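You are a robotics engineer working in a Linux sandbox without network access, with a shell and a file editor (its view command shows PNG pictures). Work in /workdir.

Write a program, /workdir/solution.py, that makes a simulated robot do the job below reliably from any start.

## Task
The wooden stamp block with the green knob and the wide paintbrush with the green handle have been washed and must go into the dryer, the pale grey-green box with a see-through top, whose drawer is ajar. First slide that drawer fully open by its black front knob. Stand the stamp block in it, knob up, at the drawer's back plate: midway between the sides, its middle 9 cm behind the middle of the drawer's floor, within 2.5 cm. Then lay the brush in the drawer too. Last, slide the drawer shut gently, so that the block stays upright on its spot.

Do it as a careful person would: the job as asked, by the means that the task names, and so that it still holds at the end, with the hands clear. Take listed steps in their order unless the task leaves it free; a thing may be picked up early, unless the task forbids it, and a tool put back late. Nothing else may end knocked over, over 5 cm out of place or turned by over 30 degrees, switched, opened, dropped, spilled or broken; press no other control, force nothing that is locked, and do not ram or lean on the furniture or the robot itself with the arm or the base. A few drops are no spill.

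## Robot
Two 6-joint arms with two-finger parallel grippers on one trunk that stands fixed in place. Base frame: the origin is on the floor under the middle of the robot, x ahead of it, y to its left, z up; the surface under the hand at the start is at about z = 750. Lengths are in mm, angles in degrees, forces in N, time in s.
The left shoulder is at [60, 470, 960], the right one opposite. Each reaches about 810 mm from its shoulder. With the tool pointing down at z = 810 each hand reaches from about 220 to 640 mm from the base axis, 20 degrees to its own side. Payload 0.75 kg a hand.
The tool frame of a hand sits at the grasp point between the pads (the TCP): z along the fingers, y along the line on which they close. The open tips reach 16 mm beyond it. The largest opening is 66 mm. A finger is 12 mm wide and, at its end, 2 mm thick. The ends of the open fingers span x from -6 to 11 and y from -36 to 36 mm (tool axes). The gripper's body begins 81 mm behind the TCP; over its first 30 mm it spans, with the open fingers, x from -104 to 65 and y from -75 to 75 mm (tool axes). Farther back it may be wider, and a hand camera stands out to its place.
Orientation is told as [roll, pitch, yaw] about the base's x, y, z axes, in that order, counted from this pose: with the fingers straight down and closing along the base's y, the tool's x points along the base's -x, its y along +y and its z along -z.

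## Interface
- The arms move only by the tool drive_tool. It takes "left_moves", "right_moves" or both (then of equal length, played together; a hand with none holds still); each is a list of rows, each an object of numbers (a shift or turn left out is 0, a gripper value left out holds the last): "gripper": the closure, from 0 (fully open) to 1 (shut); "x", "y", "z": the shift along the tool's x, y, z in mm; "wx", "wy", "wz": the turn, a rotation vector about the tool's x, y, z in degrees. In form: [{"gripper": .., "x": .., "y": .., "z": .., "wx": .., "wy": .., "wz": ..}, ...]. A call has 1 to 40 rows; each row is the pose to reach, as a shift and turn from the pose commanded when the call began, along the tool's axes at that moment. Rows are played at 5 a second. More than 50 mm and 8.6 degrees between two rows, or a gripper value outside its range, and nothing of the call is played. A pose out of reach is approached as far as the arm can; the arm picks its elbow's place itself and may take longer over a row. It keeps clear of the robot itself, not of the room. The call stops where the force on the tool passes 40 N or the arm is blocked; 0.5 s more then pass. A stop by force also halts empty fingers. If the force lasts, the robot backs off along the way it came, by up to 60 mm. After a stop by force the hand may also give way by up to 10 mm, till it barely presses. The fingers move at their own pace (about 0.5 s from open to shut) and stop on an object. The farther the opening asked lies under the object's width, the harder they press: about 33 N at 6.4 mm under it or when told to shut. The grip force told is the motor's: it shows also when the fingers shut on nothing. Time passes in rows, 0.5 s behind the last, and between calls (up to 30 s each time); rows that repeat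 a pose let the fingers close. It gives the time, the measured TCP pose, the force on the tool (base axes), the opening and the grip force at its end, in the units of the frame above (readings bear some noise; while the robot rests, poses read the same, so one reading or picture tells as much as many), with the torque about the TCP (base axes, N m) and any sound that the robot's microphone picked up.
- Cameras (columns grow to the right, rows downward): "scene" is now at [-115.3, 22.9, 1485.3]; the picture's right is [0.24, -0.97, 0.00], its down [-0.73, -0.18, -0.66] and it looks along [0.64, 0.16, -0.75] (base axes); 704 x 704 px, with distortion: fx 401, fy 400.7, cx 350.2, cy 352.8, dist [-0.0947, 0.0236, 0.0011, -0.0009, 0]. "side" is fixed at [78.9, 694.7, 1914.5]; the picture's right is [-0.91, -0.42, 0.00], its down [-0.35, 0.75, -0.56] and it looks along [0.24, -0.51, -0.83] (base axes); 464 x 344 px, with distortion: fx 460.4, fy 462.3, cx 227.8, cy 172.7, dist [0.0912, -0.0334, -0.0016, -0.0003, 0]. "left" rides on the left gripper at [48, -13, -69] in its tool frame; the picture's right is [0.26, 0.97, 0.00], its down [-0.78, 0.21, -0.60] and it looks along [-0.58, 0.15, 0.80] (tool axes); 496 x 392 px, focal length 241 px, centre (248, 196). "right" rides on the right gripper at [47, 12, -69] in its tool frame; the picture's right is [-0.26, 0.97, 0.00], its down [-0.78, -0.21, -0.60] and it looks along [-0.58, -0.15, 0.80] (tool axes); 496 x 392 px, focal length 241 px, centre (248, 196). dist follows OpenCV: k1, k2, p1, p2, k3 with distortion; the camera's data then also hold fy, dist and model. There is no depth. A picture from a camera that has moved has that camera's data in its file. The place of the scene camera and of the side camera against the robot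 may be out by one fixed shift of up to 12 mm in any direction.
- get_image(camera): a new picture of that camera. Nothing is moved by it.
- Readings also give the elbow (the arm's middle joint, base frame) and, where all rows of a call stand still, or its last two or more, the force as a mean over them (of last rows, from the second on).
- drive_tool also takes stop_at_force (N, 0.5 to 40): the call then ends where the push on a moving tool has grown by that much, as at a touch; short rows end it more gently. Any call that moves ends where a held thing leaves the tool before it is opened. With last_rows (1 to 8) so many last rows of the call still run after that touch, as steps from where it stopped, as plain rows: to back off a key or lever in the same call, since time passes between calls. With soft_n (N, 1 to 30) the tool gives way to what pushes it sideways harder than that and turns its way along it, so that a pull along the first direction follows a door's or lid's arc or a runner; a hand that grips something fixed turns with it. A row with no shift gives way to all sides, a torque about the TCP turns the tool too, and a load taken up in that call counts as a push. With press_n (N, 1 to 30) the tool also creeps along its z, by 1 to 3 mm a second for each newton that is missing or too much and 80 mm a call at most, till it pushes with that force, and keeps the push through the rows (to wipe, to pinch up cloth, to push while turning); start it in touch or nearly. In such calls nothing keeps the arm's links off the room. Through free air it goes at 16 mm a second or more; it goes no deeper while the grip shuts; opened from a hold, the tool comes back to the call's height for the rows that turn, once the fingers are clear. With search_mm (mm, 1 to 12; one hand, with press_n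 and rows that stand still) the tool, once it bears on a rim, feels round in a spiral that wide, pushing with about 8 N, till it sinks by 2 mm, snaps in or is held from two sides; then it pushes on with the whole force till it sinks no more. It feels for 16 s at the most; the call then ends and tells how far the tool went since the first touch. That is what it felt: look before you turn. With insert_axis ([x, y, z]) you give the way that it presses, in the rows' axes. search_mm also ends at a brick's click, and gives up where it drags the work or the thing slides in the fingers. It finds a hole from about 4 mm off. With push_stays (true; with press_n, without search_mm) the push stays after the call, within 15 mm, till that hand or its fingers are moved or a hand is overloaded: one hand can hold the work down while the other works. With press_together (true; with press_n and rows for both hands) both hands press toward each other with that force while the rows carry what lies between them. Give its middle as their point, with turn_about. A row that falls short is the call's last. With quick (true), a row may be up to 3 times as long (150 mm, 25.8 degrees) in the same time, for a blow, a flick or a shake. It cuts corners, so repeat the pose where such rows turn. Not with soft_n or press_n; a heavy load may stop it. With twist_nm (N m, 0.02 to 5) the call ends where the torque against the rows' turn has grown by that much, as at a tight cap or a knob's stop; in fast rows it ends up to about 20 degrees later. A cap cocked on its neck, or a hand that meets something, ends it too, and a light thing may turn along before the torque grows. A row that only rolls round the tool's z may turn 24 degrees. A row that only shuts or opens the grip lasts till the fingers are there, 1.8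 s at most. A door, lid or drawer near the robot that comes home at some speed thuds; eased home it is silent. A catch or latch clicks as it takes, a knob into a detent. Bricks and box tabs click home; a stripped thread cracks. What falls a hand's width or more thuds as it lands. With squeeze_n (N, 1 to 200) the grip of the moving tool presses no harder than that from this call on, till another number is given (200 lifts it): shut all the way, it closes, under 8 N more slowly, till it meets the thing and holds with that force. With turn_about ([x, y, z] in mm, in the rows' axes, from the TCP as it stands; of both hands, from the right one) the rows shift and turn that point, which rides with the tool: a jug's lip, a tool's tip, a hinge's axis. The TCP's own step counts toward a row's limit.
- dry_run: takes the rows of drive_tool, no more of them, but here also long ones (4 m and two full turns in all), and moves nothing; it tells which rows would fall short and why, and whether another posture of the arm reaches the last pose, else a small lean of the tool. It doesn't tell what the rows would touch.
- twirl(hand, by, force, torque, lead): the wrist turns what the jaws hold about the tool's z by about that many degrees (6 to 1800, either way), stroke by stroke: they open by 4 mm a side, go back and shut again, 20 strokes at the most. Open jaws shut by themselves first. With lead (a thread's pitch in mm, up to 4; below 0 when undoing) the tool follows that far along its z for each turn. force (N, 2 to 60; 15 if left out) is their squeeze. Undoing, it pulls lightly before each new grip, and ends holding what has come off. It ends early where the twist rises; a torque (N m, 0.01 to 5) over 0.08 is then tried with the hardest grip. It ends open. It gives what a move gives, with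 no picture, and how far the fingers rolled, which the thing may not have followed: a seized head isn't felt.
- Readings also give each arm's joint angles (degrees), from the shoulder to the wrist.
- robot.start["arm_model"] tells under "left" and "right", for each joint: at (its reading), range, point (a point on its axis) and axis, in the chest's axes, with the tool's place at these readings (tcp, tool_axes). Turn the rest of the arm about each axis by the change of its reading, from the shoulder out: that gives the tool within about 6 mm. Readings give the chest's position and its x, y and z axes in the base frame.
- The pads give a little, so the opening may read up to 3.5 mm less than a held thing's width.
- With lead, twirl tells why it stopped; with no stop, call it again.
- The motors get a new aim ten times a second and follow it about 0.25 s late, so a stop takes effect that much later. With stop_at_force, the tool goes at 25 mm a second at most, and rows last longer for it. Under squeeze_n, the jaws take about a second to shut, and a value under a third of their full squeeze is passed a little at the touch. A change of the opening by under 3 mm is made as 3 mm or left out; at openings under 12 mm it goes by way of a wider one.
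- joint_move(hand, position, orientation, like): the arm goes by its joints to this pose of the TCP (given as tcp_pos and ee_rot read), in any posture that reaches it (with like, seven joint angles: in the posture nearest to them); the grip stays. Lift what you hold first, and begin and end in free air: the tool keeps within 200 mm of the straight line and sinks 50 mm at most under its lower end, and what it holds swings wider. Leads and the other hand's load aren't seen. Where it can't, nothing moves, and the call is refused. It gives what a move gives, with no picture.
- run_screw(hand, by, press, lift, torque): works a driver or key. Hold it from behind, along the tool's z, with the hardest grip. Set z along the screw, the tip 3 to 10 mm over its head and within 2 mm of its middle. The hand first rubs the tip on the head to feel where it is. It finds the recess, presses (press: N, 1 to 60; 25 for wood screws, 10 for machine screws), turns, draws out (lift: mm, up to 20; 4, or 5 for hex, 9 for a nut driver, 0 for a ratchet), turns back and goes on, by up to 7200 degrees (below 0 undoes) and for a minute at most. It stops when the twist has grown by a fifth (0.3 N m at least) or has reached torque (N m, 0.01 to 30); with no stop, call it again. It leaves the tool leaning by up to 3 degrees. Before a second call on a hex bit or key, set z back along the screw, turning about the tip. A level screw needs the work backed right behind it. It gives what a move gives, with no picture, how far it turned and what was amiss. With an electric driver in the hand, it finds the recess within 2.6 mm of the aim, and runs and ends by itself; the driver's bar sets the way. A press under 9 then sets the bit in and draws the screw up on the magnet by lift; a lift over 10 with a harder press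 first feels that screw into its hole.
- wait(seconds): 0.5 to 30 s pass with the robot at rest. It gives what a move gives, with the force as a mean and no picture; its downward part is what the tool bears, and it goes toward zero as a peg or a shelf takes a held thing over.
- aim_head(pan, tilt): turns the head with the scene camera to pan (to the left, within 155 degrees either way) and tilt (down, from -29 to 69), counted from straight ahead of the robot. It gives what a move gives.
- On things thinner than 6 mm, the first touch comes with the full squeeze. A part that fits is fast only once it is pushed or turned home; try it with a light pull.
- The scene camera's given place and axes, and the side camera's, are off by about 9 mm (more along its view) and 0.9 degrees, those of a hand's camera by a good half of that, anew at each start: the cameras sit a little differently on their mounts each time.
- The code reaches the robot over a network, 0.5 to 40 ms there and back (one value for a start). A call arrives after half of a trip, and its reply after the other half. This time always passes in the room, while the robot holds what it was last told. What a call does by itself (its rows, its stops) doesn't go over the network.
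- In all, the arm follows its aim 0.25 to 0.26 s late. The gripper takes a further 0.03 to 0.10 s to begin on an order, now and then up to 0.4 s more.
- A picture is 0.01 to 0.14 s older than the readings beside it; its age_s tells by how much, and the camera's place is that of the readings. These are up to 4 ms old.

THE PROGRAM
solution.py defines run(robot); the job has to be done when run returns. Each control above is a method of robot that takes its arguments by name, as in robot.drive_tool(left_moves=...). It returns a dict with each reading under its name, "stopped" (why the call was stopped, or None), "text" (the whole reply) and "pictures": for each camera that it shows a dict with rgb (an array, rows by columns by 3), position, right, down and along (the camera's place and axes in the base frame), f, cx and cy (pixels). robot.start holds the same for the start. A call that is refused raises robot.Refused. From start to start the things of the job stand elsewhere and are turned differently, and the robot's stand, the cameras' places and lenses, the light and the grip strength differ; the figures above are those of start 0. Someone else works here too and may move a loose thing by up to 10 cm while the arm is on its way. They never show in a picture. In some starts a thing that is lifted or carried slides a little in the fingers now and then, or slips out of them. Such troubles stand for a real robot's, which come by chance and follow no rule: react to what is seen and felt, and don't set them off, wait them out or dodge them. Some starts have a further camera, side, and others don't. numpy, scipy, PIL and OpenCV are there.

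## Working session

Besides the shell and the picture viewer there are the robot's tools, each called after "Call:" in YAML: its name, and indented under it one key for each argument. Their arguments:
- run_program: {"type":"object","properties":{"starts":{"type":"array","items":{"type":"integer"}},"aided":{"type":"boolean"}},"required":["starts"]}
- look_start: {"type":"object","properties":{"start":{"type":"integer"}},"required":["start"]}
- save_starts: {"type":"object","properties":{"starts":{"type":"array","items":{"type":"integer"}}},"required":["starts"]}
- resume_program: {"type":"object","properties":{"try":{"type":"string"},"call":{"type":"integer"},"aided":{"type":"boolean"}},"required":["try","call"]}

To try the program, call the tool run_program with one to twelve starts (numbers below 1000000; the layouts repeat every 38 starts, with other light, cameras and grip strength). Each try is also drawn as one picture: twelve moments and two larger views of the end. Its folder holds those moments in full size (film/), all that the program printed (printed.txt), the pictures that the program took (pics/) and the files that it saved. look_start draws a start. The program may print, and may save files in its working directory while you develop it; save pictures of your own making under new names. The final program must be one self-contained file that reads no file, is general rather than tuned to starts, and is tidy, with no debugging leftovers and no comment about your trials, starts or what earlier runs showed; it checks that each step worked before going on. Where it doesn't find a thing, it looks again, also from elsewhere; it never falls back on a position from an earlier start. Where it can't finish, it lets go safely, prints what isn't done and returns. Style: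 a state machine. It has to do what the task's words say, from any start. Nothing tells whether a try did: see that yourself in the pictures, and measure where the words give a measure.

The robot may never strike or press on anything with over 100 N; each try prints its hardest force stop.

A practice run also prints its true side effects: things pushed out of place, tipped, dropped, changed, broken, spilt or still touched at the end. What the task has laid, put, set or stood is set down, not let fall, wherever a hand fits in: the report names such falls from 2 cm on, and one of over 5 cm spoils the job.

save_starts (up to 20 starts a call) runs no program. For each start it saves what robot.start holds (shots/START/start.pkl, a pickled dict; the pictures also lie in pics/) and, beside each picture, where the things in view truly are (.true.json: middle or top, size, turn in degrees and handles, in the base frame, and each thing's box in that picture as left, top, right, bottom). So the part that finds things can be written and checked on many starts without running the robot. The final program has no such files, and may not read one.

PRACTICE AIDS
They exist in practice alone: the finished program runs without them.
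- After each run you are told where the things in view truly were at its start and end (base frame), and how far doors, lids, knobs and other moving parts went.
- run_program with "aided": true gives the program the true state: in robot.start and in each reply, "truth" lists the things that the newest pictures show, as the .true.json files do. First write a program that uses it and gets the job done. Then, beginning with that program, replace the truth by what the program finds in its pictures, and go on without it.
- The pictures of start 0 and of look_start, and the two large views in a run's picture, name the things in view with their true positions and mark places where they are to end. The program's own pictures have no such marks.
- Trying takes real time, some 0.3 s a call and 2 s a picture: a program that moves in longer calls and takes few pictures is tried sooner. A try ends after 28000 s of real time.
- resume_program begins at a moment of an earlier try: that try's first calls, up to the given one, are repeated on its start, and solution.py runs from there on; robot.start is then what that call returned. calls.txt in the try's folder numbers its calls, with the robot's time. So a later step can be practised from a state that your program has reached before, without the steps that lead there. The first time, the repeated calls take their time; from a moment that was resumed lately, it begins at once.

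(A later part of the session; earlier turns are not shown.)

```bash
cd /workdir && ls && wc -l src/*.py && cat build.py && cat src/a_geometry.py src/b_arm.py
```

```text
ba0.py
build.py
cal.pkl
dev
fit0.py
geo.py
kin.py
lib0.py
mont.py
pics
runs
shots
solution.py
src
src_bak1
src_bak2
start0
summ.py
t1.py
t2.py
t3.py
t4.py
t5.py
t6.py
t7.py
t8.py
t9.py
v
  117 src/a_geometry.py
  237 src/b_arm.py
  307 src/c_dryer.py
  206 src/d_things.py
  146 src/e_room.py
  317 src/f_work.py
  146 src/g_plan.py
  269 src/h_job.py
 1745 total
"""build.py [extra files...]: concatenates src/*.py and the extras into solution.py"""
import sys,glob
parts=sorted(glob.glob('/workdir/src/*.py'))+sys.argv[1:]
text='\n\n\n'.join(open(p).read().strip('\n') for p in parts)+'\n'
compile(text,'solution.py','exec')
open('/workdir/solution.py','w').write(text)
print(len(text.splitlines()),'lines')
"""Stands the stamp and lays the brush in the dryer's drawer, then shuts it.

The head camera finds the dryer. A hand then looks at it from several postures, which gives the
dryer's place and the arm's own errors together. The stamp and the brush are found by fitting
their green parts to the hand camera's pictures. A state machine (Job) goes through the task's
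steps; each step looks before it acts and after, and is entered again until its result is seen.

Lengths are in mm and angles in degrees; poses are 4 x 4 matrices in the robot's base frame.
"""

import copy
import enum
import functools
import itertools
from collections import Counter
from dataclasses import dataclass

import cv2
import numpy as np
from scipy.ndimage import binary_dilation, binary_fill_holes, map_coordinates
from scipy.optimize import minimize


class Setback(Exception):
    """A step did not work; the state machine decides whether to try it again."""


class DryerLost(Setback):
    """The dryer is not where it was found."""


# ---------------------------------------------------------------- geometry

UP = np.array([0.0, 0.0, 1.0])
TOOL_DOWN = np.diag([-1.0, 1.0, -1.0, 1.0])


def shift(x=0.0, y=0.0, z=0.0):
    pose = np.eye(4)
    pose[:3, 3] = x, y, z
    return pose


def turn(axis, degrees):
    """A turn about the axis named 'x', 'y' or 'z'."""
    i, j = {"x": (1, 2), "y": (2, 0), "z": (0, 1)}[axis]
    cos, sin = np.cos(np.radians(degrees)), np.sin(np.radians(degrees))
    pose = np.eye(4)
    pose[i, i], pose[i, j], pose[j, i], pose[j, j] = cos, -sin, sin, cos
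    return pose


def nudge(six):
    """The pose made of a shift (first three numbers) and a rotation vector."""
    pose = shift(*six[:3])
    pose[:3, :3] = cv2.Rodrigues(np.radians(np.array(six[3:], float)))[0]
    return pose


def inverse(pose):
    result = np.eye(4)
    result[:3, :3] = pose[:3, :3].T
    result[:3, 3] = -pose[:3, 3] @ pose[:3, :3]
    return result


def gap(start, end):
    """The six numbers for which start @ nudge(six) is end."""
    step = inverse(start) @ end
    r = step[:3, :3]
    axis = np.array([r[2, 1] - r[1, 2], r[0, 2] - r[2, 0], r[1, 0] - r[0, 1]]) / 2
    angle = np.arctan2(np.linalg.norm(axis), (np.trace(r) - 1) / 2)
    return np.r_[step[:3, 3], unit(axis) * np.degrees(angle)]


def apply(pose, points):
    return np.asarray(points, float) @ pose[:3, :3].T + pose[:3, 3]


def unit(vectors):
    return vectors / (np.linalg.norm(vectors, axis=-1, keepdims=True) + 1e-12)


def heading(vector):
    return np.degrees(np.arctan2(vector[1], vector[0]))


def wrap(degrees, period=360):
    return (degrees + period / 2) % period - period / 2


def raised(pose, height):
    return shift(z=height) @ pose


def hand_pose(position, yaw, lean=0.0):
    """Fingers down, closing square to the heading yaw, tips leaning toward it."""
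    return shift(*position) @ turn("z", yaw) @ turn("y", -lean) @ TOOL_DOWN


def solve(residuals, guess, soft=np.inf, rounds=4):
    """Gauss-Newton on residuals(x) -> (misfits, priors); misfits beyond soft count ever less.

    Returns x, the misfits and the information matrix.
    """
    x = np.array(guess, float)
    for _ in range(rounds):
        misfits, priors = residuals(x)
        values = np.r_[misfits, priors]
        slopes = np.array([np.concatenate(residuals(x + 0.01 * e)) - values
                           for e in np.eye(len(x))]) / 0.01
        weights = np.r_[1 / (1 + (misfits / soft) ** 2), np.ones(len(priors))]
        information = (slopes * weights) @ slopes.T
        x -= np.linalg.solve(information + 1e-9 * np.eye(len(x)), (slopes * weights) @ values)
    return x, residuals(x)[0], information


# ---------------------------------------------------------------- the arms

UPPER_ARM = (59.5, 0.0, 300.0)
FOREARM = 300.0
WRIST_TO_TCP = 199.7
FINGER_TIP = 16.0
FULL_OPENING = 66.0
STAND_OFF = 75.0
JOINT_LOW = np.array([-165, -90, 16, -165, 12, -168])
JOINT_HIGH = np.array([165, 67, 165, 165, 120, 168])
HAND_CAMERAS = {
    "left": ((47.6, -12.5, -69.5), (0.256, 0.967, 0.0), (-0.577, 0.153, 0.802)),
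    "right": ((47.6, 12.5, -70.0), (-0.256, 0.967, 0.0), (-0.577, -0.153, 0.802)),
}


def camera_pose(position, right, along):
    along = unit(np.array(along, float))
    down = unit(np.cross(along, right))
    pose = shift(*position)
    pose[:3, :3] = np.c_[np.cross(down, along), down, along]
    return pose


def finger_edges(width, backs):
    """Points so far behind the tips, by finger and by edge: inner back, inner front,
    outer front, outer back (the front is the camera's side)."""
    backs = np.array(backs, float)
    rear, front = -0.3 - 0.34 * backs, 9.45 + 0.214 * backs
    inner, outer = width / 2 - 0.3 + 0.09 * backs, width / 2 + 1.4 + 0.405 * backs
    return np.array([[np.c_[x, side * y, FINGER_TIP - backs]
                      for x, y in ((rear, inner), (front, inner), (front, outer), (rear, outer))]
                     for side in (1, -1)])


class Arm:
    """One arm. Its poses are true ones: the survey keeps the joints' offsets up to date."""

    def __init__(self, robot, side):
        self.robot, self.side = robot, side
        self.mirror = 1 if side == "right" else -1
        self.shoulder = (np.array(robot.start["chest position"])
                         + robot.start["arm_model"][side]["point"][1])
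        self.offsets = np.zeros(6)
        self.mount = camera_pose(*HAND_CAMERAS[side])
        self.take(robot.start)
        self.aim, self.aim_known = self.read, False

    def take(self, reply):
        self.read = np.delete(reply[self.side + "_joint angles"], 2)
        self.width = reply[self.side + "_width"]
        self.force = np.array(reply[self.side + "_ft_force"])
        self.clicked = "click" in str(reply.get("heard"))

    @property
    def joints(self):
        return self.read + self.offsets

    @property
    def pose(self):
        return self.forward(self.joints)

    def forward(self, joints):
        waist, shoulder, elbow, twist, wrist, roll = joints
        return (shift(*self.shoulder) @ turn("z", self.mirror * waist) @ turn("y", shoulder)
                @ shift(*UPPER_ARM) @ turn("y", elbow - 90) @ shift(FOREARM)
                @ turn("x", self.mirror * twist) @ turn("y", wrist)
                @ turn("x", self.mirror * roll) @ shift(WRIST_TO_TCP) @ turn("y", 90))

    def joints_for(self, pose):
        """The elbow-up joint angles for a pose, whatever their range; None if too far."""
        wrist = pose[:3, 3] - WRIST_TO_TCP * pose[:3, 2] - self.shoulder
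        upper, span = np.linalg.norm(UPPER_ARM), np.linalg.norm(wrist)
        if not 100 < span < upper + FOREARM - 1:
            return None
        rise = np.arcsin(wrist[2] / span)
        at_shoulder = np.arccos((upper ** 2 + span ** 2 - FOREARM ** 2) / (2 * upper * span))
        at_wrist = np.arccos((FOREARM ** 2 + span ** 2 - upper ** 2) / (2 * FOREARM * span))
        waist, dip = heading(wrist), np.degrees(at_wrist - rise)
        shoulder = np.degrees(np.arctan2(UPPER_ARM[2], UPPER_ARM[0]) - rise - at_shoulder)
        r = turn("y", -dip) @ turn("z", -waist) @ pose @ turn("y", -90)
        twist, bend, roll = np.degrees([np.arctan2(r[1, 0], -r[2, 0]),
                                        np.arccos(np.clip(r[0, 0], -1, 1)),
                                        np.arctan2(r[0, 1], r[0, 2])])
        return np.array([self.mirror * waist, shoulder, dip - shoulder + 90,
                         self.mirror * twist, bend, self.mirror * roll])

    def posture(self, pose):
        joints = self.joints_for(pose)
        if joints is None:
            raise Setback(f"the {self.side} hand cannot reach that far")
        return joints

    def spare(self, pose):
        """How many degrees the tightest joint has left at a pose; below 0 out of reach."""
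        joints = self.joints_for(pose)
        if joints is None:
            return -90.0
        read = joints - self.offsets
        return min((read - JOINT_LOW).min(), (JOINT_HIGH - read).min())

    def friction_band(self, read):
        """By how much the joints trail their aim when they have been rising and falling."""
        reach = np.hypot(*(apply(self.forward(read), (0, 0, -120)) - self.shoulder)[:2])
        return (np.array([-0.15, 0.0012 * reach - 0.3, -0.1, -0.15, -0.25, -0.2]),
                np.array([0.15, 0.0053 * reach, 0.85, 0.15, 0.25, 0.2]))

    def follow(self, path):
        """Runs through true joint angles, aiming ahead of each joint by its friction."""
        lag, before, aims = self.read - self.aim, self.read, []
        felt = lag if np.abs(path[-1] - self.joints).max() < 2.5 else np.zeros(6)
        for read in np.array(path) - self.offsets:
            rising, falling = self.friction_band(read)
            lag = np.clip(lag - 3 * (read - before),
                          np.minimum(rising, felt), np.maximum(falling, felt))
            last = aims[-1] if aims else self.aim
            step = gap(self.forward(last), self.forward(read - lag))
            parts = 1 + int(max(np.linalg.norm(step[:3]) / 44, np.linalg.norm(step[3:]) / 7.5))
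            aims.extend(np.linspace(last, read - lag, parts + 1)[1:])
            before = read
        while aims:
            start, rows = self.forward(self.aim), []
            while aims and len(rows) < 40:
                if np.linalg.norm(gap(start, self.forward(aims[0]))[3:]) > 150:
                    break
                self.aim = aims.pop(0)
                rows.append(row_to(start, self.forward(self.aim)))
            self.play(rows)

    def play(self, rows):
        reply = self.robot.drive_tool(**{self.side + "_moves": rows})
        self.take(reply)
        short = any("out of reach" in key for key in reply)
        if reply["stopped"] or short:
            self.aim, self.aim_known = self.read, False
            raise Setback(f"the {self.side} arm stopped: {reply['stopped'] or 'out of reach'}")

    def renew_aim(self):
        """Rows count from the commanded pose, which only an absolute move makes known."""
        pose = self.forward(self.aim) @ TOOL_DOWN
        angles = np.degrees([np.arctan2(pose[2, 1], pose[2, 2]), -np.arcsin(pose[2, 0]),
                             np.arctan2(pose[1, 0], pose[0, 0])])
        self.take(self.robot.joint_move(hand=self.side, position=pose[:3, 3].tolist(),
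                                        orientation=angles.tolist(),
                                        like=np.insert(self.read, 2, 0).tolist()))
        self.aim_known = True

    def line(self, target, pace=25.0):
        """A straight move that eases in and out; pace is its longest row in mm."""
        start = self.pose
        six = gap(start, target)
        rows = 1.5 * max(np.linalg.norm(six[:3]) / pace, np.linalg.norm(six[3:]) / (pace / 4))
        self.follow([self.posture(start @ nudge(six * part)) for part in eased(rows)])

    def sweep(self, target, hop=0.0, pace=35.0):
        """A move by the joints that eases in and out."""
        end = self.posture(target)
        rows = 1.5 * max(np.linalg.norm(target[:3, 3] - self.pose[:3, 3]) / pace,
                         np.abs(end - self.joints).max() / (pace / 5)) + 20 * hop / pace
        self.follow(arc(self.joints, end, hop, eased(rows)))

    def run_through(self, postures, pace):
        """A move through a row of joint angles that eases in and out."""
        postures = np.array([self.joints, *postures])
        places = np.array([self.forward(joints)[:3, 3] for joints in postures])
        steps = np.maximum(np.linalg.norm(np.diff(places, axis=0), axis=1),
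                           5 * np.abs(np.diff(postures, axis=0)).max(1))
        gone = np.r_[0, np.cumsum(steps)]
        marks = gone[-1] * eased(1.5 * gone[-1] / pace)
        self.follow(np.transpose([np.interp(marks, gone, angles) for angles in postures.T]))

    def settle(self, target):
        """Takes up what friction has left of a move."""
        for _ in range(3):
            if np.linalg.norm(self.pose[:3, 3] - target[:3, 3]) < 2.5:
                break
            self.line(target, 6)

    def feel(self, way, distance):
        """Goes on in short steps the way the hand has come; tells whether something stopped it.

        No joint turns back meanwhile, so friction adds nothing to the lag or to the force.
        """
        start, force, lead = self.pose, self.force, self.aim - self.joints
        for gone in np.arange(2.5, distance + 1, 2.5):
            if self.clicked:
                break
            self.aim_at(self.posture(shift(*way * gone) @ start) + lead)
            behind, push = gone - way @ (self.pose - start)[:3, 3], way @ (force - self.force)
            if behind + max(0, push) / 3 > 4.5:
                return True
        return self.clicked

    def touch_down(self, target):
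        """Lowers the hand till it, or what it holds, bears on something; gives its height then."""
        self.line(raised(target, 5), 6)
        self.feel(-UP, 17.5)
        self.relax()
        return self.pose[2, 3] - target[2, 3]

    def relax(self):
        """Stops pressing, so that the hand stays put when it lets go."""
        self.aim_at(self.read - np.clip(self.read - self.aim, *self.friction_band(self.read)))

    def aim_at(self, aim):
        self.play([row_to(self.forward(self.aim), self.forward(aim))])
        self.aim = aim

    def grip(self, width, rows=3):
        self.play([{"gripper": 1 - width / FULL_OPENING}] * rows)

    def holds(self, shape):
        return shape.width - 8 < self.width < shape.width + 5

    def back_off(self):
        """Draws the hand back along its fingers, as far as its reach allows, and opens it."""
        targets = [self.pose @ shift(z=-STAND_OFF * part) for part in (1, 0.7, 0.4)]
        for target in [target for target in targets if self.spare(target) > 0][:1]:
            self.line(target, 16)
        self.grip(FULL_OPENING)


def row_to(start, end):
    return dict(zip(("x", "y", "z", "wx", "wy", "wz"), gap(start, end).tolist()))


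def arc(start, end, hop, parts):
    """Joint angles along a move in which the shoulder lifts the hand by hop degrees."""
    lift = np.outer(np.sqrt(np.abs(np.sin(np.pi * parts))), (0, -hop, 0, 0, 0, 0))
    return start + np.outer(parts, end - start) + lift


def eased(rows):
    t = np.linspace(0, 1, max(2, int(np.ceil(rows))) + 1)[1:]
    return t * t * (3 - 2 * t)
```

```bash
cd /workdir && cat src/c_dryer.py src/d_things.py
```

```text
# ---------------------------------------------------------------- pictures

class View:
    """A picture with its lens and the camera's pose (x right, y down, z along)."""

    def __init__(self, picture, arm=None):
        self.rgb, self.arm = picture["rgb"], arm
        self.smooth = cv2.GaussianBlur(self.rgb.astype(np.float32), (0, 0), 0.8)
        self.focal = np.array([picture["f"], picture.get("fy", picture["f"])])
        self.centre = np.array([picture["cx"], picture["cy"]]) - 0.5
        self.dist = np.array(picture.get("dist", np.zeros(5)), float)
        self.told = camera_pose(picture["position"], picture["right"], picture["along"])
        self.pose = self.told
        self.clear = np.ones(self.rgb.shape[:2], np.uint8)
        if arm:
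            self.read, self.width = arm.read, arm.width

    def hide_fingers(self):
        for finger in finger_edges(self.width, (0, 35, 70, 95)):
            finger[2, 3] = finger[2, 2]
            outline = cv2.convexHull(self.project(finger.reshape(-1, 3), self.arm.mount)
                                     .round().astype(np.int32))
            cv2.fillConvexPoly(self.clear, outline, 0)
            cv2.polylines(self.clear, [outline], True, 0, 7)

    def without(self, solids):
        """This view with what lies behind the solids, each a convex set of points, left out."""
        view = copy.copy(self)
        view.clear = self.clear.copy()
        for points in solids:
            ahead = points[unit(apply(inverse(self.pose), points))[:, 2] > 0.1]
            if len(ahead) > 2:
                outline = cv2.convexHull(self.project(ahead).round().astype(np.int32))
                cv2.fillConvexPoly(view.clear, outline, 0)
        return view

    def project(self, points, pose=None):
        local = apply(inverse(self.pose if pose is None else pose), points)
        flat = np.clip(local[..., :2] / np.maximum(local[..., 2:], 1), -20, 20)
        r2 = np.minimum((flat ** 2).sum(-1, keepdims=True), 3)
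        k1, k2, p1, p2 = self.dist[:4]
        skew = np.array([p2, p1])
        flat = flat * (1 + k1 * r2 + k2 * r2 * r2 + 2 * (flat @ skew)[..., None]) + skew * r2
        return flat * self.focal + self.centre

    def rays(self, pixels):
        flat = (np.array(pixels, float).reshape(-1, 1, 2) - self.centre) / self.focal
        flat = cv2.undistortPoints(flat, np.eye(3), self.dist)[:, 0]
        return unit(np.c_[flat, np.ones(len(flat))]) @ self.pose[:3, :3].T

    def on_level(self, pixels, z):
        rays, eye = self.rays(pixels), self.pose[:3, 3]
        return eye + rays * (z - eye[2]) / np.minimum(rays[:, 2:], -0.01)

    def shows(self, pixels):
        """Which pixels lie in the picture and clear of the hand's own fingers."""
        size = np.array(self.clear.shape[::-1])
        index = np.clip(np.round(pixels), 0, size - 1).astype(int)
        inside = ((pixels > 2) & (pixels < size - 3)).all(-1)
        return inside & (self.clear[index[..., 1], index[..., 0]] > 0)


def sample(image, pixels):
    return map_coordinates(image, [pixels[..., 1], pixels[..., 0]], order=1, mode="nearest")


@dataclass
class Edges:
    """Points on a model's edges, the edges' directions, and the way to their brighter side."""
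    points: np.ndarray
    along: np.ndarray
    brighter: np.ndarray

    @classmethod
    def of(cls, lines):
        parts = [(np.linspace(a, b, count), np.tile(unit(np.subtract(b, a)), (count, 1)),
                  np.tile(brighter, (count, 1))) for a, b, brighter, count in lines]
        return cls(*(np.vstack(column) for column in zip(*parts)))

    def draw(self, view, pose):
        """The points' pixels, and the edges' normals there, toward the brighter side."""
        pixels = view.project(self.points, pose)
        normals = unit(view.project(self.points + self.along, pose) - pixels)[:, ::-1] * (-1, 1)
        toward = view.project(self.points + self.brighter, pose) - pixels
        return pixels, normals * np.sign((normals * toward).sum(1))[:, None]

    def match(self, view, image, pose, reach, least):
        """Per point: whether a step in brightness lies within reach, where, and its normal."""
        pixels, normals = self.draw(view, pose)
        steps = np.arange(-reach - 1, reach + 1.01, 0.5)
        profile = sample(image, pixels[:, None] + normals[:, None] * steps[:, None])
        steps = steps[2:-2]
        rise = (profile[:, 4:] - profile[:, :-4]) / (profile.max(1)[:, None] + 25)
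        rise *= 1 - 0.4 * (steps / reach) ** 2
        rows, best = np.arange(len(rise)), np.clip(rise.argmax(1), 1, len(steps) - 2)
        before, peak, after = (rise[rows, best + k] for k in (-1, 0, 1))
        fine = np.clip((before - after) / np.minimum(before - 2 * peak + after, -1e-9) / 2, -1, 1)
        return peak > least, pixels + normals * (steps[best] + fine / 2)[:, None], normals


# ---------------------------------------------------------------- the dryer
# The dryer's frame lies on the desk under the middle of the housing's front:
# x points into the housing, y to its left.

DESK_Z = 750.0
DRAWER_TRAVEL = 205.0
KNOB = np.array([-23.5, 0.0, 58.0])
KNOB_RADIUS = 12.0
PLATE_FRONT, PLATE_BACK, PLATE_HALF, PLATE_LOW, PLATE_TOP = -6.8, -1.0, 134.2, 9.6, 102.0
HOUSING_DEPTH, HOUSING_HALF, HOUSING_TOP = 270.0, 135.0, 104.0
WINDOW_FRONT, WINDOW_BACK, WINDOW_HALF = 21.0, 199.3, 114.1
PLATE_POINTS = 88


def dryer_edges(opening, eye):
    """The pale front plate's outline, then the edges of the housing's top, seen from eye."""
    front, back, top = PLATE_FRONT - opening, PLATE_BACK - opening, HOUSING_TOP
    end = PLATE_HALF - 6
    lines = [((front, -end, PLATE_LOW), (front, end, PLATE_LOW), UP, 30),
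             ((back, -end, PLATE_TOP), (back, end, PLATE_TOP), -UP, 30)]
    for side in (1, -1):
        x, y = back if eye[1] * side > PLATE_HALF else front, side * PLATE_HALF
        lines.append(((x, y, PLATE_LOW + 6), (x, y, PLATE_TOP - 6), (0, -side, 0), 14))
    for side in (1, -1):
        y = side * WINDOW_HALF
        lines.append(((WINDOW_FRONT + 6, y, top), (WINDOW_BACK - 6, y, top), (0, side, 0), 14))
        if eye[1] * side < HOUSING_HALF:
            y = side * HOUSING_HALF
            lines.append(((6, y, top), (HOUSING_DEPTH - 6, y, top), (0, -side, 0), 14))
    for x, z, brighter in ((0, PLATE_TOP, UP), (WINDOW_FRONT, top, (-1, 0, 0)),
                           (WINDOW_BACK, top, (1, 0, 0)), (HOUSING_DEPTH, top, (-1, 0, 0))):
        lines.append(((x, 6 - WINDOW_HALF, z), (x, WINDOW_HALF - 6, z), brighter, 14))
    return Edges.of(lines)


def match_dryer(view, pose, opening, reach):
    """Matches the dryer's edges for a camera at pose in the dryer's frame."""
    eye = pose[:3, 3]
    edges = dryer_edges(opening, eye)
    found, pixels, normals = edges.match(view, view.smooth[..., 2], pose, reach, 0.04)
    on_plate = np.arange(len(found)) < PLATE_POINTS
    part = (-opening - 3 - eye[0]) / (edges.points[:, 0] - eye[0] + 1e-9)
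    crossing = eye + (edges.points - eye) * part[:, None]
    hidden = (~on_plate & (part > 0) & (part < 1) & (np.abs(crossing[:, 1]) < PLATE_HALF)
              & (crossing[:, 2] < PLATE_TOP + 5))
    shown = view.shows(view.project(edges.points, pose)) & ~hidden
    use = found & shown
    return edges.points[use], pixels[use], normals[use], on_plate[use], shown.sum()


@dataclass
class Sighting:
    """The dryer as one picture shows it."""
    view: View
    pose: np.ndarray      # the camera in the dryer's frame
    opening: float
    weight: np.ndarray    # whitens a gap from that pose
    plate_hits: int
    housing_hits: int
    share: float          # of the edge points in sight, those that fit


def fit_dryer(view, guess, opening, doubt, reaches, start=np.zeros(7)):
    """Fits the camera's pose and the drawer's opening; doubt is (mm, degrees, mm of opening)."""
    spread, x = np.repeat(doubt, (3, 3, 1)), start
    for reach in reaches:
        points, pixels, normals, on_plate, shown = match_dryer(
            view, guess @ nudge(x[:6]), opening + x[6], reach)
        if len(points) < 30:
            return None
        points[on_plate, 0] += x[6]

        def residuals(x):
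            moved = points - np.outer(on_plate, (x[6], 0, 0))
            misses = view.project(moved, guess @ nudge(x[:6])) - pixels
            return (misses * normals).sum(1), x / spread

        x, misfits, information = solve(residuals, x, reach / 4, 3)
    hits = np.abs(misfits) < 0.8
    slack = np.diag(np.repeat((1.2, 0.15), 3) ** 2)
    weight = np.linalg.cholesky(np.linalg.inv(2 * np.linalg.inv(information)[:6, :6] + slack)).T
    return Sighting(view, guess @ nudge(x[:6]), opening + x[6], weight,
                    hits[on_plate].sum(), hits[~on_plate].sum(), hits.sum() / shown)


def dark_spots(view, radius):
    """Pixels at which a dark disc of that radius lies on a pale ground, the clearest first."""
    size = int(radius * 2.2) + 1
    distance = np.hypot(*np.mgrid[-size:size + 1, -size:size + 1]) / radius
    disc, ring = (distance < 0.75) * 1.0, ((distance > 1.4) & (distance < 2.1)) * 1.0
    score = (cv2.filter2D(view.smooth[..., 2], -1, ring / ring.sum())
             - 1.4 * cv2.filter2D(view.smooth.max(2), -1, disc / disc.sum())) * view.clear
    peaks = np.argwhere((score == cv2.dilate(score, np.ones((size, size)))) & (score > 5))
    return peaks[np.argsort(-score[tuple(peaks.T)])][:, ::-1].astype(float)


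def best_sighting(sightings):
    good = [s for s in sightings
            if s and s.plate_hits >= 35 and s.housing_hits >= 20 and s.share > 0.55]
    return max(good, key=lambda s: s.plate_hits + s.housing_hits, default=None)


def search_dryer(view):
    """Looks all over a picture from the head for the black knob within the dryer's edges."""
    spots = dark_spots(view, KNOB_RADIUS * view.focal[0] / 950)
    knobs = view.on_level(spots, DESK_Z + KNOB[2]) if len(spots) else []
    trials = []
    for knob in [knob for knob in knobs if np.hypot(*knob[:2]) < 1100][:8]:
        facing = heading(knob - view.pose[:3, 3])
        for yaw, opening in itertools.product(facing + np.arange(-72, 73, 4), range(10, 210, 20)):
            dryer = shift(*knob) @ turn("z", yaw) @ shift(*(-KNOB + (opening, 0, 0)))
            guess = inverse(dryer) @ view.pose
            trials.append((len(match_dryer(view, guess, opening, 2.5)[0]), guess, opening))
    trials.sort(key=lambda trial: -trial[0])
    return best_sighting(fit_dryer(view, guess, opening, (30, 3, 30), (6, 4, 3, 2, 2))
                         for _, guess, opening in trials[:12])


def sight_dryer(view, dryer, opening, opening_doubt=3.0):
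    """Finds the dryer in a picture whose camera may be several degrees off."""
    guess = inverse(dryer) @ view.pose
    knob = apply(inverse(guess), KNOB - (opening, 0, 0))
    starts = [np.zeros(7)]
    spots = dark_spots(view, KNOB_RADIUS * view.focal[0] / np.linalg.norm(knob))
    rays = view.rays(spots) @ view.pose[:3, :3] if len(spots) else []
    for ray in [ray for ray in rays if ray @ unit(knob) > np.cos(np.radians(16))][:2]:
        onto = np.degrees(np.cross(ray, unit(knob)))
        for roll, nearer in itertools.product((0, -5, 5), (0, -18, 18)):
            starts.append(np.r_[unit(knob) * nearer, onto + unit(knob) * roll, 0])
    return best_sighting(fit_dryer(view, guess, opening, (20, 6, opening_doubt),
                                   (9, 6, 4, 3, 2.5), start) for start in starts)


# ---------------------------------------------------------------- self-calibration

def fit_mount(views):
    """The hand camera's pose on the tool, from the open fingers: they stay dark in all views."""
    view, nominal = views[0], camera_pose(*HAND_CAMERAS[views[0].arm.side])
    brightest = np.max([other.smooth.max(2) for other in views], axis=0)
    lines = []
    for side, finger in zip((1, -1), finger_edges(view.width, (0, 3, 35, 50))):
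        tip = np.linspace(finger[0, 0], finger[1, 0], 6)
        lines += [(finger[0, 1], finger[0, 3], (-1, 0, 0), 16), (tip[1], tip[4], UP, 6),
                  (finger[2, 1], finger[2, 2], (0, side, 0), 12)]
    edges = Edges.of(lines)

    def contrast(step):
        pixels, normals = edges.draw(view, nominal @ shift(*step))
        return np.log((sample(brightest, pixels + 5 * normals) + 20)
                      / (sample(brightest, pixels - 5 * normals) + 20)).mean()

    x = np.r_[max(itertools.product(np.arange(-17.5, 18, 2.5), repeat=3), key=contrast), 0, 0, 0]
    for reach in (8, 5, 3):
        found, pixels, normals = edges.match(view, brightest, nominal @ nudge(x), reach, 0.1)

        def residuals(x):
            misses = view.project(edges.points, nominal @ nudge(x)) - pixels
            return 2 * (misses * normals).sum(1)[found], x / (8, 8, 8, 0.35, 0.35, 0.35)

        x, misfits, _ = solve(residuals, x, reach / 2)
    if (np.abs(misfits) < 1.5).sum() < 0.75 * len(found):
        raise Setback("the hand camera does not show its fingers clearly")
    return nominal @ nudge(x)


class Survey:
    """Ties the arms, the cameras and the dryer together from all sightings of the dryer.

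    Its values: the dryer's place and yaw, the head camera's error, and per arm the joints'
    offsets and what is left of the hand camera's error.
    """

    ARM_PARTS = {"left": slice(10, 22), "right": slice(22, 34)}
    SPREAD = np.r_[50, 50, 1.5, 10, 9, 9, 9, 0.6, 0.6, 0.6,
                   np.tile([0.8, 0.8, 1.0, 2.5, 2.5, 2.5, 0.5, 0.5, 0.5, 0.25, 0.25, 0.25], 2)]

    def __init__(self, arms):
        self.arms, self.sightings = arms, []
        self.origin = np.eye(4)
        self.values = np.zeros(len(self.SPREAD))

    def dryer(self, values=None):
        x, y, z, yaw = (self.values if values is None else values)[:4]
        return self.origin @ shift(x, y, z) @ turn("z", yaw)

    def camera(self, view, values=None):
        values = self.values if values is None else values
        if not view.arm:
            return view.told @ nudge(values[4:10])
        errors = values[self.ARM_PARTS[view.arm.side]]
        return view.arm.forward(view.read + errors[:6]) @ view.arm.mount @ nudge(errors[6:])

    def add(self, sighting):
        if not self.sightings:
            seen = sighting.view.pose @ inverse(sighting.pose)
            self.origin = shift(*seen[:2, 3], DESK_Z) @ turn("z", heading(seen[:3, 0]))
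        self.sightings.append(sighting)

        def residuals(values):
            back = inverse(self.dryer(values))
            misfits = [s.weight @ gap(s.pose, back @ self.camera(s.view, values))
                       for s in self.sightings]
            return np.concatenate(misfits), values / self.SPREAD

        self.values = solve(residuals, solve(residuals, self.values, rounds=2)[0], 2.5, 2)[0]
        for side, arm in self.arms.items():
            arm.offsets = self.values[self.ARM_PARTS[side]][:6]
# ---------------------------------------------------------------- the stamp and the brush
# A thing's frame lies where it is gripped, with z along its green part.

@dataclass(eq=False)
class Shape:
    name: str
    rings: tuple   # the green part as (z, radius)
    boxes: tuple   # the whole thing as (low, high), its block or ferrule first
    rests: tuple   # its poses at rest on a level at the origin, the proper one first
    width: float   # where it is gripped

    def __post_init__(self):
        around = np.radians(np.arange(0, 360, 18))
        self.ring_points = np.array([[(r * np.cos(a), r * np.sin(a), z) for a in around]
                                     for z, r in self.rings])
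        self.points = np.vstack([box_points(low, high, 15) for low, high in self.boxes])

    def rest_of(self, pose):
        return max(self.rests, key=lambda rest: abs(rest[2, :3] @ pose[2, :3]))


def box_points(low, high, step):
    axes = [np.linspace(a, b, 2 + int((b - a) / step)) for a, b in zip(low, high)]
    points = np.array(list(itertools.product(*axes)))
    return points[((points == low) | (points == high)).any(1)]


STAMP_GRIP_HEIGHT = 55.5
STAMP = Shape("stamp", rings=((-36.5, 7.3), (-21.5, 6.2), (0, 13), (11, 8.3)),
              boxes=(((-14, -30, -STAMP_GRIP_HEIGHT), (14, 30, -36.5)),
                     ((-11, -11, -36.5), (11, 11, 10.5))),
              rests=(shift(z=STAMP_GRIP_HEIGHT), shift(z=12.5) @ turn("y", 92.4),
                     shift(z=11.3) @ turn("y", 116) @ turn("z", 90)), width=25)
BRUSH = Shape("brush", rings=((-108, 3), (-45, 4.9), (8, 6), (35, 5)),
              boxes=(((-4.5, -4.5, 36), (4.5, 4.5, 56)), ((-5, -5, -108), (5, 5, 76))),
              rests=(shift(z=5.8) @ turn("y", 88.6),), width=12)
DRAWER_KNOB = Shape("drawer's knob", rings=((-17, 5.5), (-7, 4.7), (-5.5, 8.5), (-2.5, 12),
                                            (2, 12), (5.5, 9.5)),
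                    boxes=(((-12, -12, -17), (12, 12, 6)),), rests=(), width=24)
FAINT_STEP = 0.025   # the least step, in the logarithm of a colour, that counts as an edge


def green_mask(view):
    """Plainly green pixels, with the dark ones that adjoin them: rims, necks and specks."""
    colours = view.smooth + 6
    greys = colours[np.ptp(colours, axis=2) < 0.22 * colours.max(2)]
    red, green, blue = np.moveaxis(colours / np.median(greys / greys[:, :1], axis=0), 2, 0)
    ground = cv2.morphologyEx(cv2.medianBlur(view.rgb[..., 0], 5), cv2.MORPH_CLOSE,
                              np.ones((61, 61)))
    dark = (red < 0.67 * ground) & (green > 0.72 * red) & (green > 1.07 * blue)
    plain = (green > 1.08 * red) & (green > 0.57 * (red + blue)) & (red < 110)
    faint = dark & (green > 0.545 * (red + blue))
    mask = binary_dilation((plain if view.arm else plain | faint) & (view.clear > 0),
                           iterations=14 if view.arm else 6, mask=dark & (view.clear > 0))
    mask = cv2.morphologyEx(mask.astype(np.uint8), cv2.MORPH_CLOSE, np.ones((5, 5)))
    return binary_fill_holes(mask) * view.clear


def greenness(view):
    red, green, _ = np.moveaxis(np.log(view.rgb + np.float32(12)), 2, 0)
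    return 0.8 * green - red


def silhouette(view, shape, pose):
    """The green part drawn into a window of the picture: the window and its cover, 0 to 1."""
    pixels = view.project(apply(pose, shape.ring_points))
    size = np.array(view.clear.shape[::-1])
    low = np.clip(pixels.min((0, 1)) - 7, 0, size - 1).astype(int)
    high = np.clip(pixels.max((0, 1)) + 8, low + 1, size).astype(int)
    cover = np.zeros((high - low)[::-1] * 2, np.uint8)
    for pair in zip(pixels, pixels[1:]):
        corners = ((np.vstack(pair) - low + 0.25) * 32).astype(np.int32)
        cv2.fillConvexPoly(cover, cv2.convexHull(corners), 255, cv2.LINE_AA, 4)
    cover = cv2.resize(cover, tuple((high - low).tolist()), interpolation=cv2.INTER_AREA)
    return np.s_[low[1]:high[1], low[0]:high[0]], cover / 255


def best_cover(view, worth, shape, pose_of, steps, start=0.0):
    """The x for which the rings at pose_of(x) cover the most worth."""
    def loss(x):
        window, cover = silhouette(view, shape, pose_of(x))
        return -(cover * worth[window]).sum()

    simplex = start + np.vstack([np.zeros(len(steps)), np.diag(steps)])
    return minimize(loss, simplex[0], method="Nelder-Mead",
                    options={"initial_simplex": simplex, "xatol": 0.2, "fatol": 1}).x


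def outline_worth(view, image, blur):
    """Summed over a patch: the length of its outline along which the image rises inward."""
    image = cv2.GaussianBlur(image, (0, 0), blur)
    slopes = np.array(np.gradient(image))
    inward = slopes / np.sqrt((slopes ** 2).sum(0) + (FAINT_STEP / blur) ** 2) * view.clear
    return -np.gradient(inward[0], axis=0) - np.gradient(inward[1], axis=1)


class Fitter:
    """Fits shapes to the patches of a mask, then to the edges of an image that is high on them."""

    def __init__(self, view, mask, image):
        self.view, self.mask = view, mask
        self.area = (2.0 * mask - 1) * view.clear
        self.coarse, self.fine = (outline_worth(view, image, blur) for blur in (3.0, 1.0))

    def fit(self, shape, pose_of, steps):
        """The best pose_of(x), and the share of its outline that the picture bears out."""
        view, steps = self.view, np.array(steps, float)
        x = best_cover(view, self.area + 6 * self.coarse, shape, pose_of, steps)
        pose = pose_of(best_cover(view, self.fine + self.area / 20, shape, pose_of, steps / 4, x))
        window, cover = silhouette(view, shape, pose)
        if view.shows(view.project(apply(pose, shape.ring_points))).mean() < 0.45:
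            return pose, 0.0
        length = (np.hypot(*np.gradient(cover)) * view.clear[window]).sum()
        filled = (cover * self.mask[window]).sum() / ((cover * view.clear[window]).sum() + 1)
        return pose, (cover * self.fine[window]).sum() / (length + 1) * min(1, filled / 0.4)


def standing(pose):
    return pose[2, 2] > 0.9


def alike(pose, other):
    """Whether two sightings put a thing in the same place."""
    x, y, z = apply(inverse(pose), other[:3, 3])
    return np.hypot(x, y) < 8 and abs(z) < 15 and pose[:3, 2] @ other[:3, 2] > 0.985


def rough_poses(view, mask, shape, bench):
    """Poses at rest in the work area that put a thing's green part on a patch of the mask."""
    count, labels = cv2.connectedComponents(cv2.dilate(mask, np.ones((5, 5))))
    for label, rest in itertools.product(range(1, count), shape.rests):
        pixels = np.argwhere((labels == label) & (mask > 0))[:, ::-1]
        middle = apply(rest, shape.ring_points.mean((0, 1)))
        place = view.on_level(pixels.mean(0), DESK_Z + middle[2])[0]
        if len(pixels) < 15 or not bench.in_work_area(place):
            continue
        level = bench.level_at(place)
        points = view.on_level(pixels, level + middle[2])[:, :2]
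        spread, axes = np.linalg.eigh(np.cov(points.T))
        if 0.05 < np.sqrt(spread[1]) / np.ptp(shape.ring_points[..., 2]) < 1.5:
            for yaw in heading(axes[:, 1]) + np.array([0] if standing(rest) else [0, 180]):
                yield shift(*points.mean(0), level) @ turn("z", yaw) @ shift(-middle[0]) @ rest


def colour_change(view, corners, hidden):
    """The mean change of colour across a box's outline; middling if little of it shows."""
    outline = cv2.convexHull(view.project(corners).astype(np.float32))[:, 0]
    sides = np.roll(outline, -1, 0) - outline
    pixels = outline + sides * np.linspace(0.1, 0.9, 12)[:, None, None]
    across = 2.5 * unit(sides)[:, ::-1] * (-1, 1)
    red, green, blue = (np.log((sample(colour, pixels + across) + 15)
                               / (sample(colour, pixels - across) + 15))
                        for colour in np.moveaxis(view.smooth, 2, 0))
    lengths = np.linalg.norm(sides, axis=1)
    weights = lengths * view.shows(pixels) * (sample(hidden, pixels) == 0)
    change, doubt = np.abs(blue - red) + 0.3 * np.abs(green), lengths.sum() + 1
    return ((change * weights).sum() + 0.2 * doubt) / (weights.sum() + doubt)


def spot_things(view, shape, bench, expected=()):
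    """All poses that a picture suggests for a thing, as (grade, pose), the best first.

    The green part gives the place; the block or the ferrule gives the turn and bears it out.
    """
    fitter, found = Fitter(view, green_mask(view), greenness(view)), []
    corners, hidden = box_points(*shape.boxes[0], np.inf), cv2.dilate(fitter.mask, np.ones((9, 9)))
    for start in [*rough_poses(view, fitter.mask, shape, bench), *expected]:
        pivot = (shift(*apply(start, shape.ring_points.mean((0, 1))))
                 @ turn("z", heading(start[:3, 2])))
        rest = inverse(pivot) @ start
        pose, grade = fitter.fit(
            shape, lambda x: pivot @ shift(*x[:2]) @ turn("z", x[2:].sum()) @ rest,
            (5, 5) if standing(start) else (8, 3, 4))
        poses = [pose @ turn("z", yaw) for yaw in np.arange(0, 180 if standing(pose) else 1, 1.5)]
        changes = [colour_change(view, apply(pose, corners), hidden) for pose in poses]
        grade += 0.05 * standing(pose) - 0.25 * max(0, 1 - max(changes) / 0.35)
        found.append((grade, poses[np.argmax(changes)]))
    return sorted(found, key=lambda entry: -entry[0])


def spot_under_lid(view, near):
    """The standing stamp's pose, if any, by its outline alone: the lid pales its green."""
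    pose, grade = Fitter(view, view.clear, greenness(view)).fit(
        STAMP, lambda x: shift(*x) @ near, (5, 5))
    return pose if grade > 0.37 else None


def spot_knob(view, dryer):
    """Where the drawer's knob is, in the dryer's frame; None if the picture does not show it."""
    brightness = view.smooth.max(2)
    ground = cv2.morphologyEx(brightness, cv2.MORPH_CLOSE, np.ones((71, 71)))
    mask = (brightness < 0.55 * ground) & (view.smooth[..., 2] > 0.7 * view.smooth[..., 0])
    mask = binary_fill_holes(mask & (view.clear > green_mask(view)))
    openings = np.arange(-5, DRAWER_TRAVEL + 8, 4)

    def pose_of(opening, aside=0.0):
        return dryer @ shift(*KNOB) @ shift(-opening, aside) @ turn("y", -90)

    def covered(opening):
        window, cover = silhouette(view, DRAWER_KNOB, pose_of(opening))
        return (cover * (2.0 * mask[window] - 1) * view.clear[window]).sum()

    start = max(openings, key=covered)
    pose, grade = Fitter(view, mask, -np.log(brightness + 12)).fit(
        DRAWER_KNOB, lambda x: pose_of(start + x[0], x[1]), (3, 3))
    return apply(inverse(dryer), pose[:3, 3]) if grade > 0.42 else None
```

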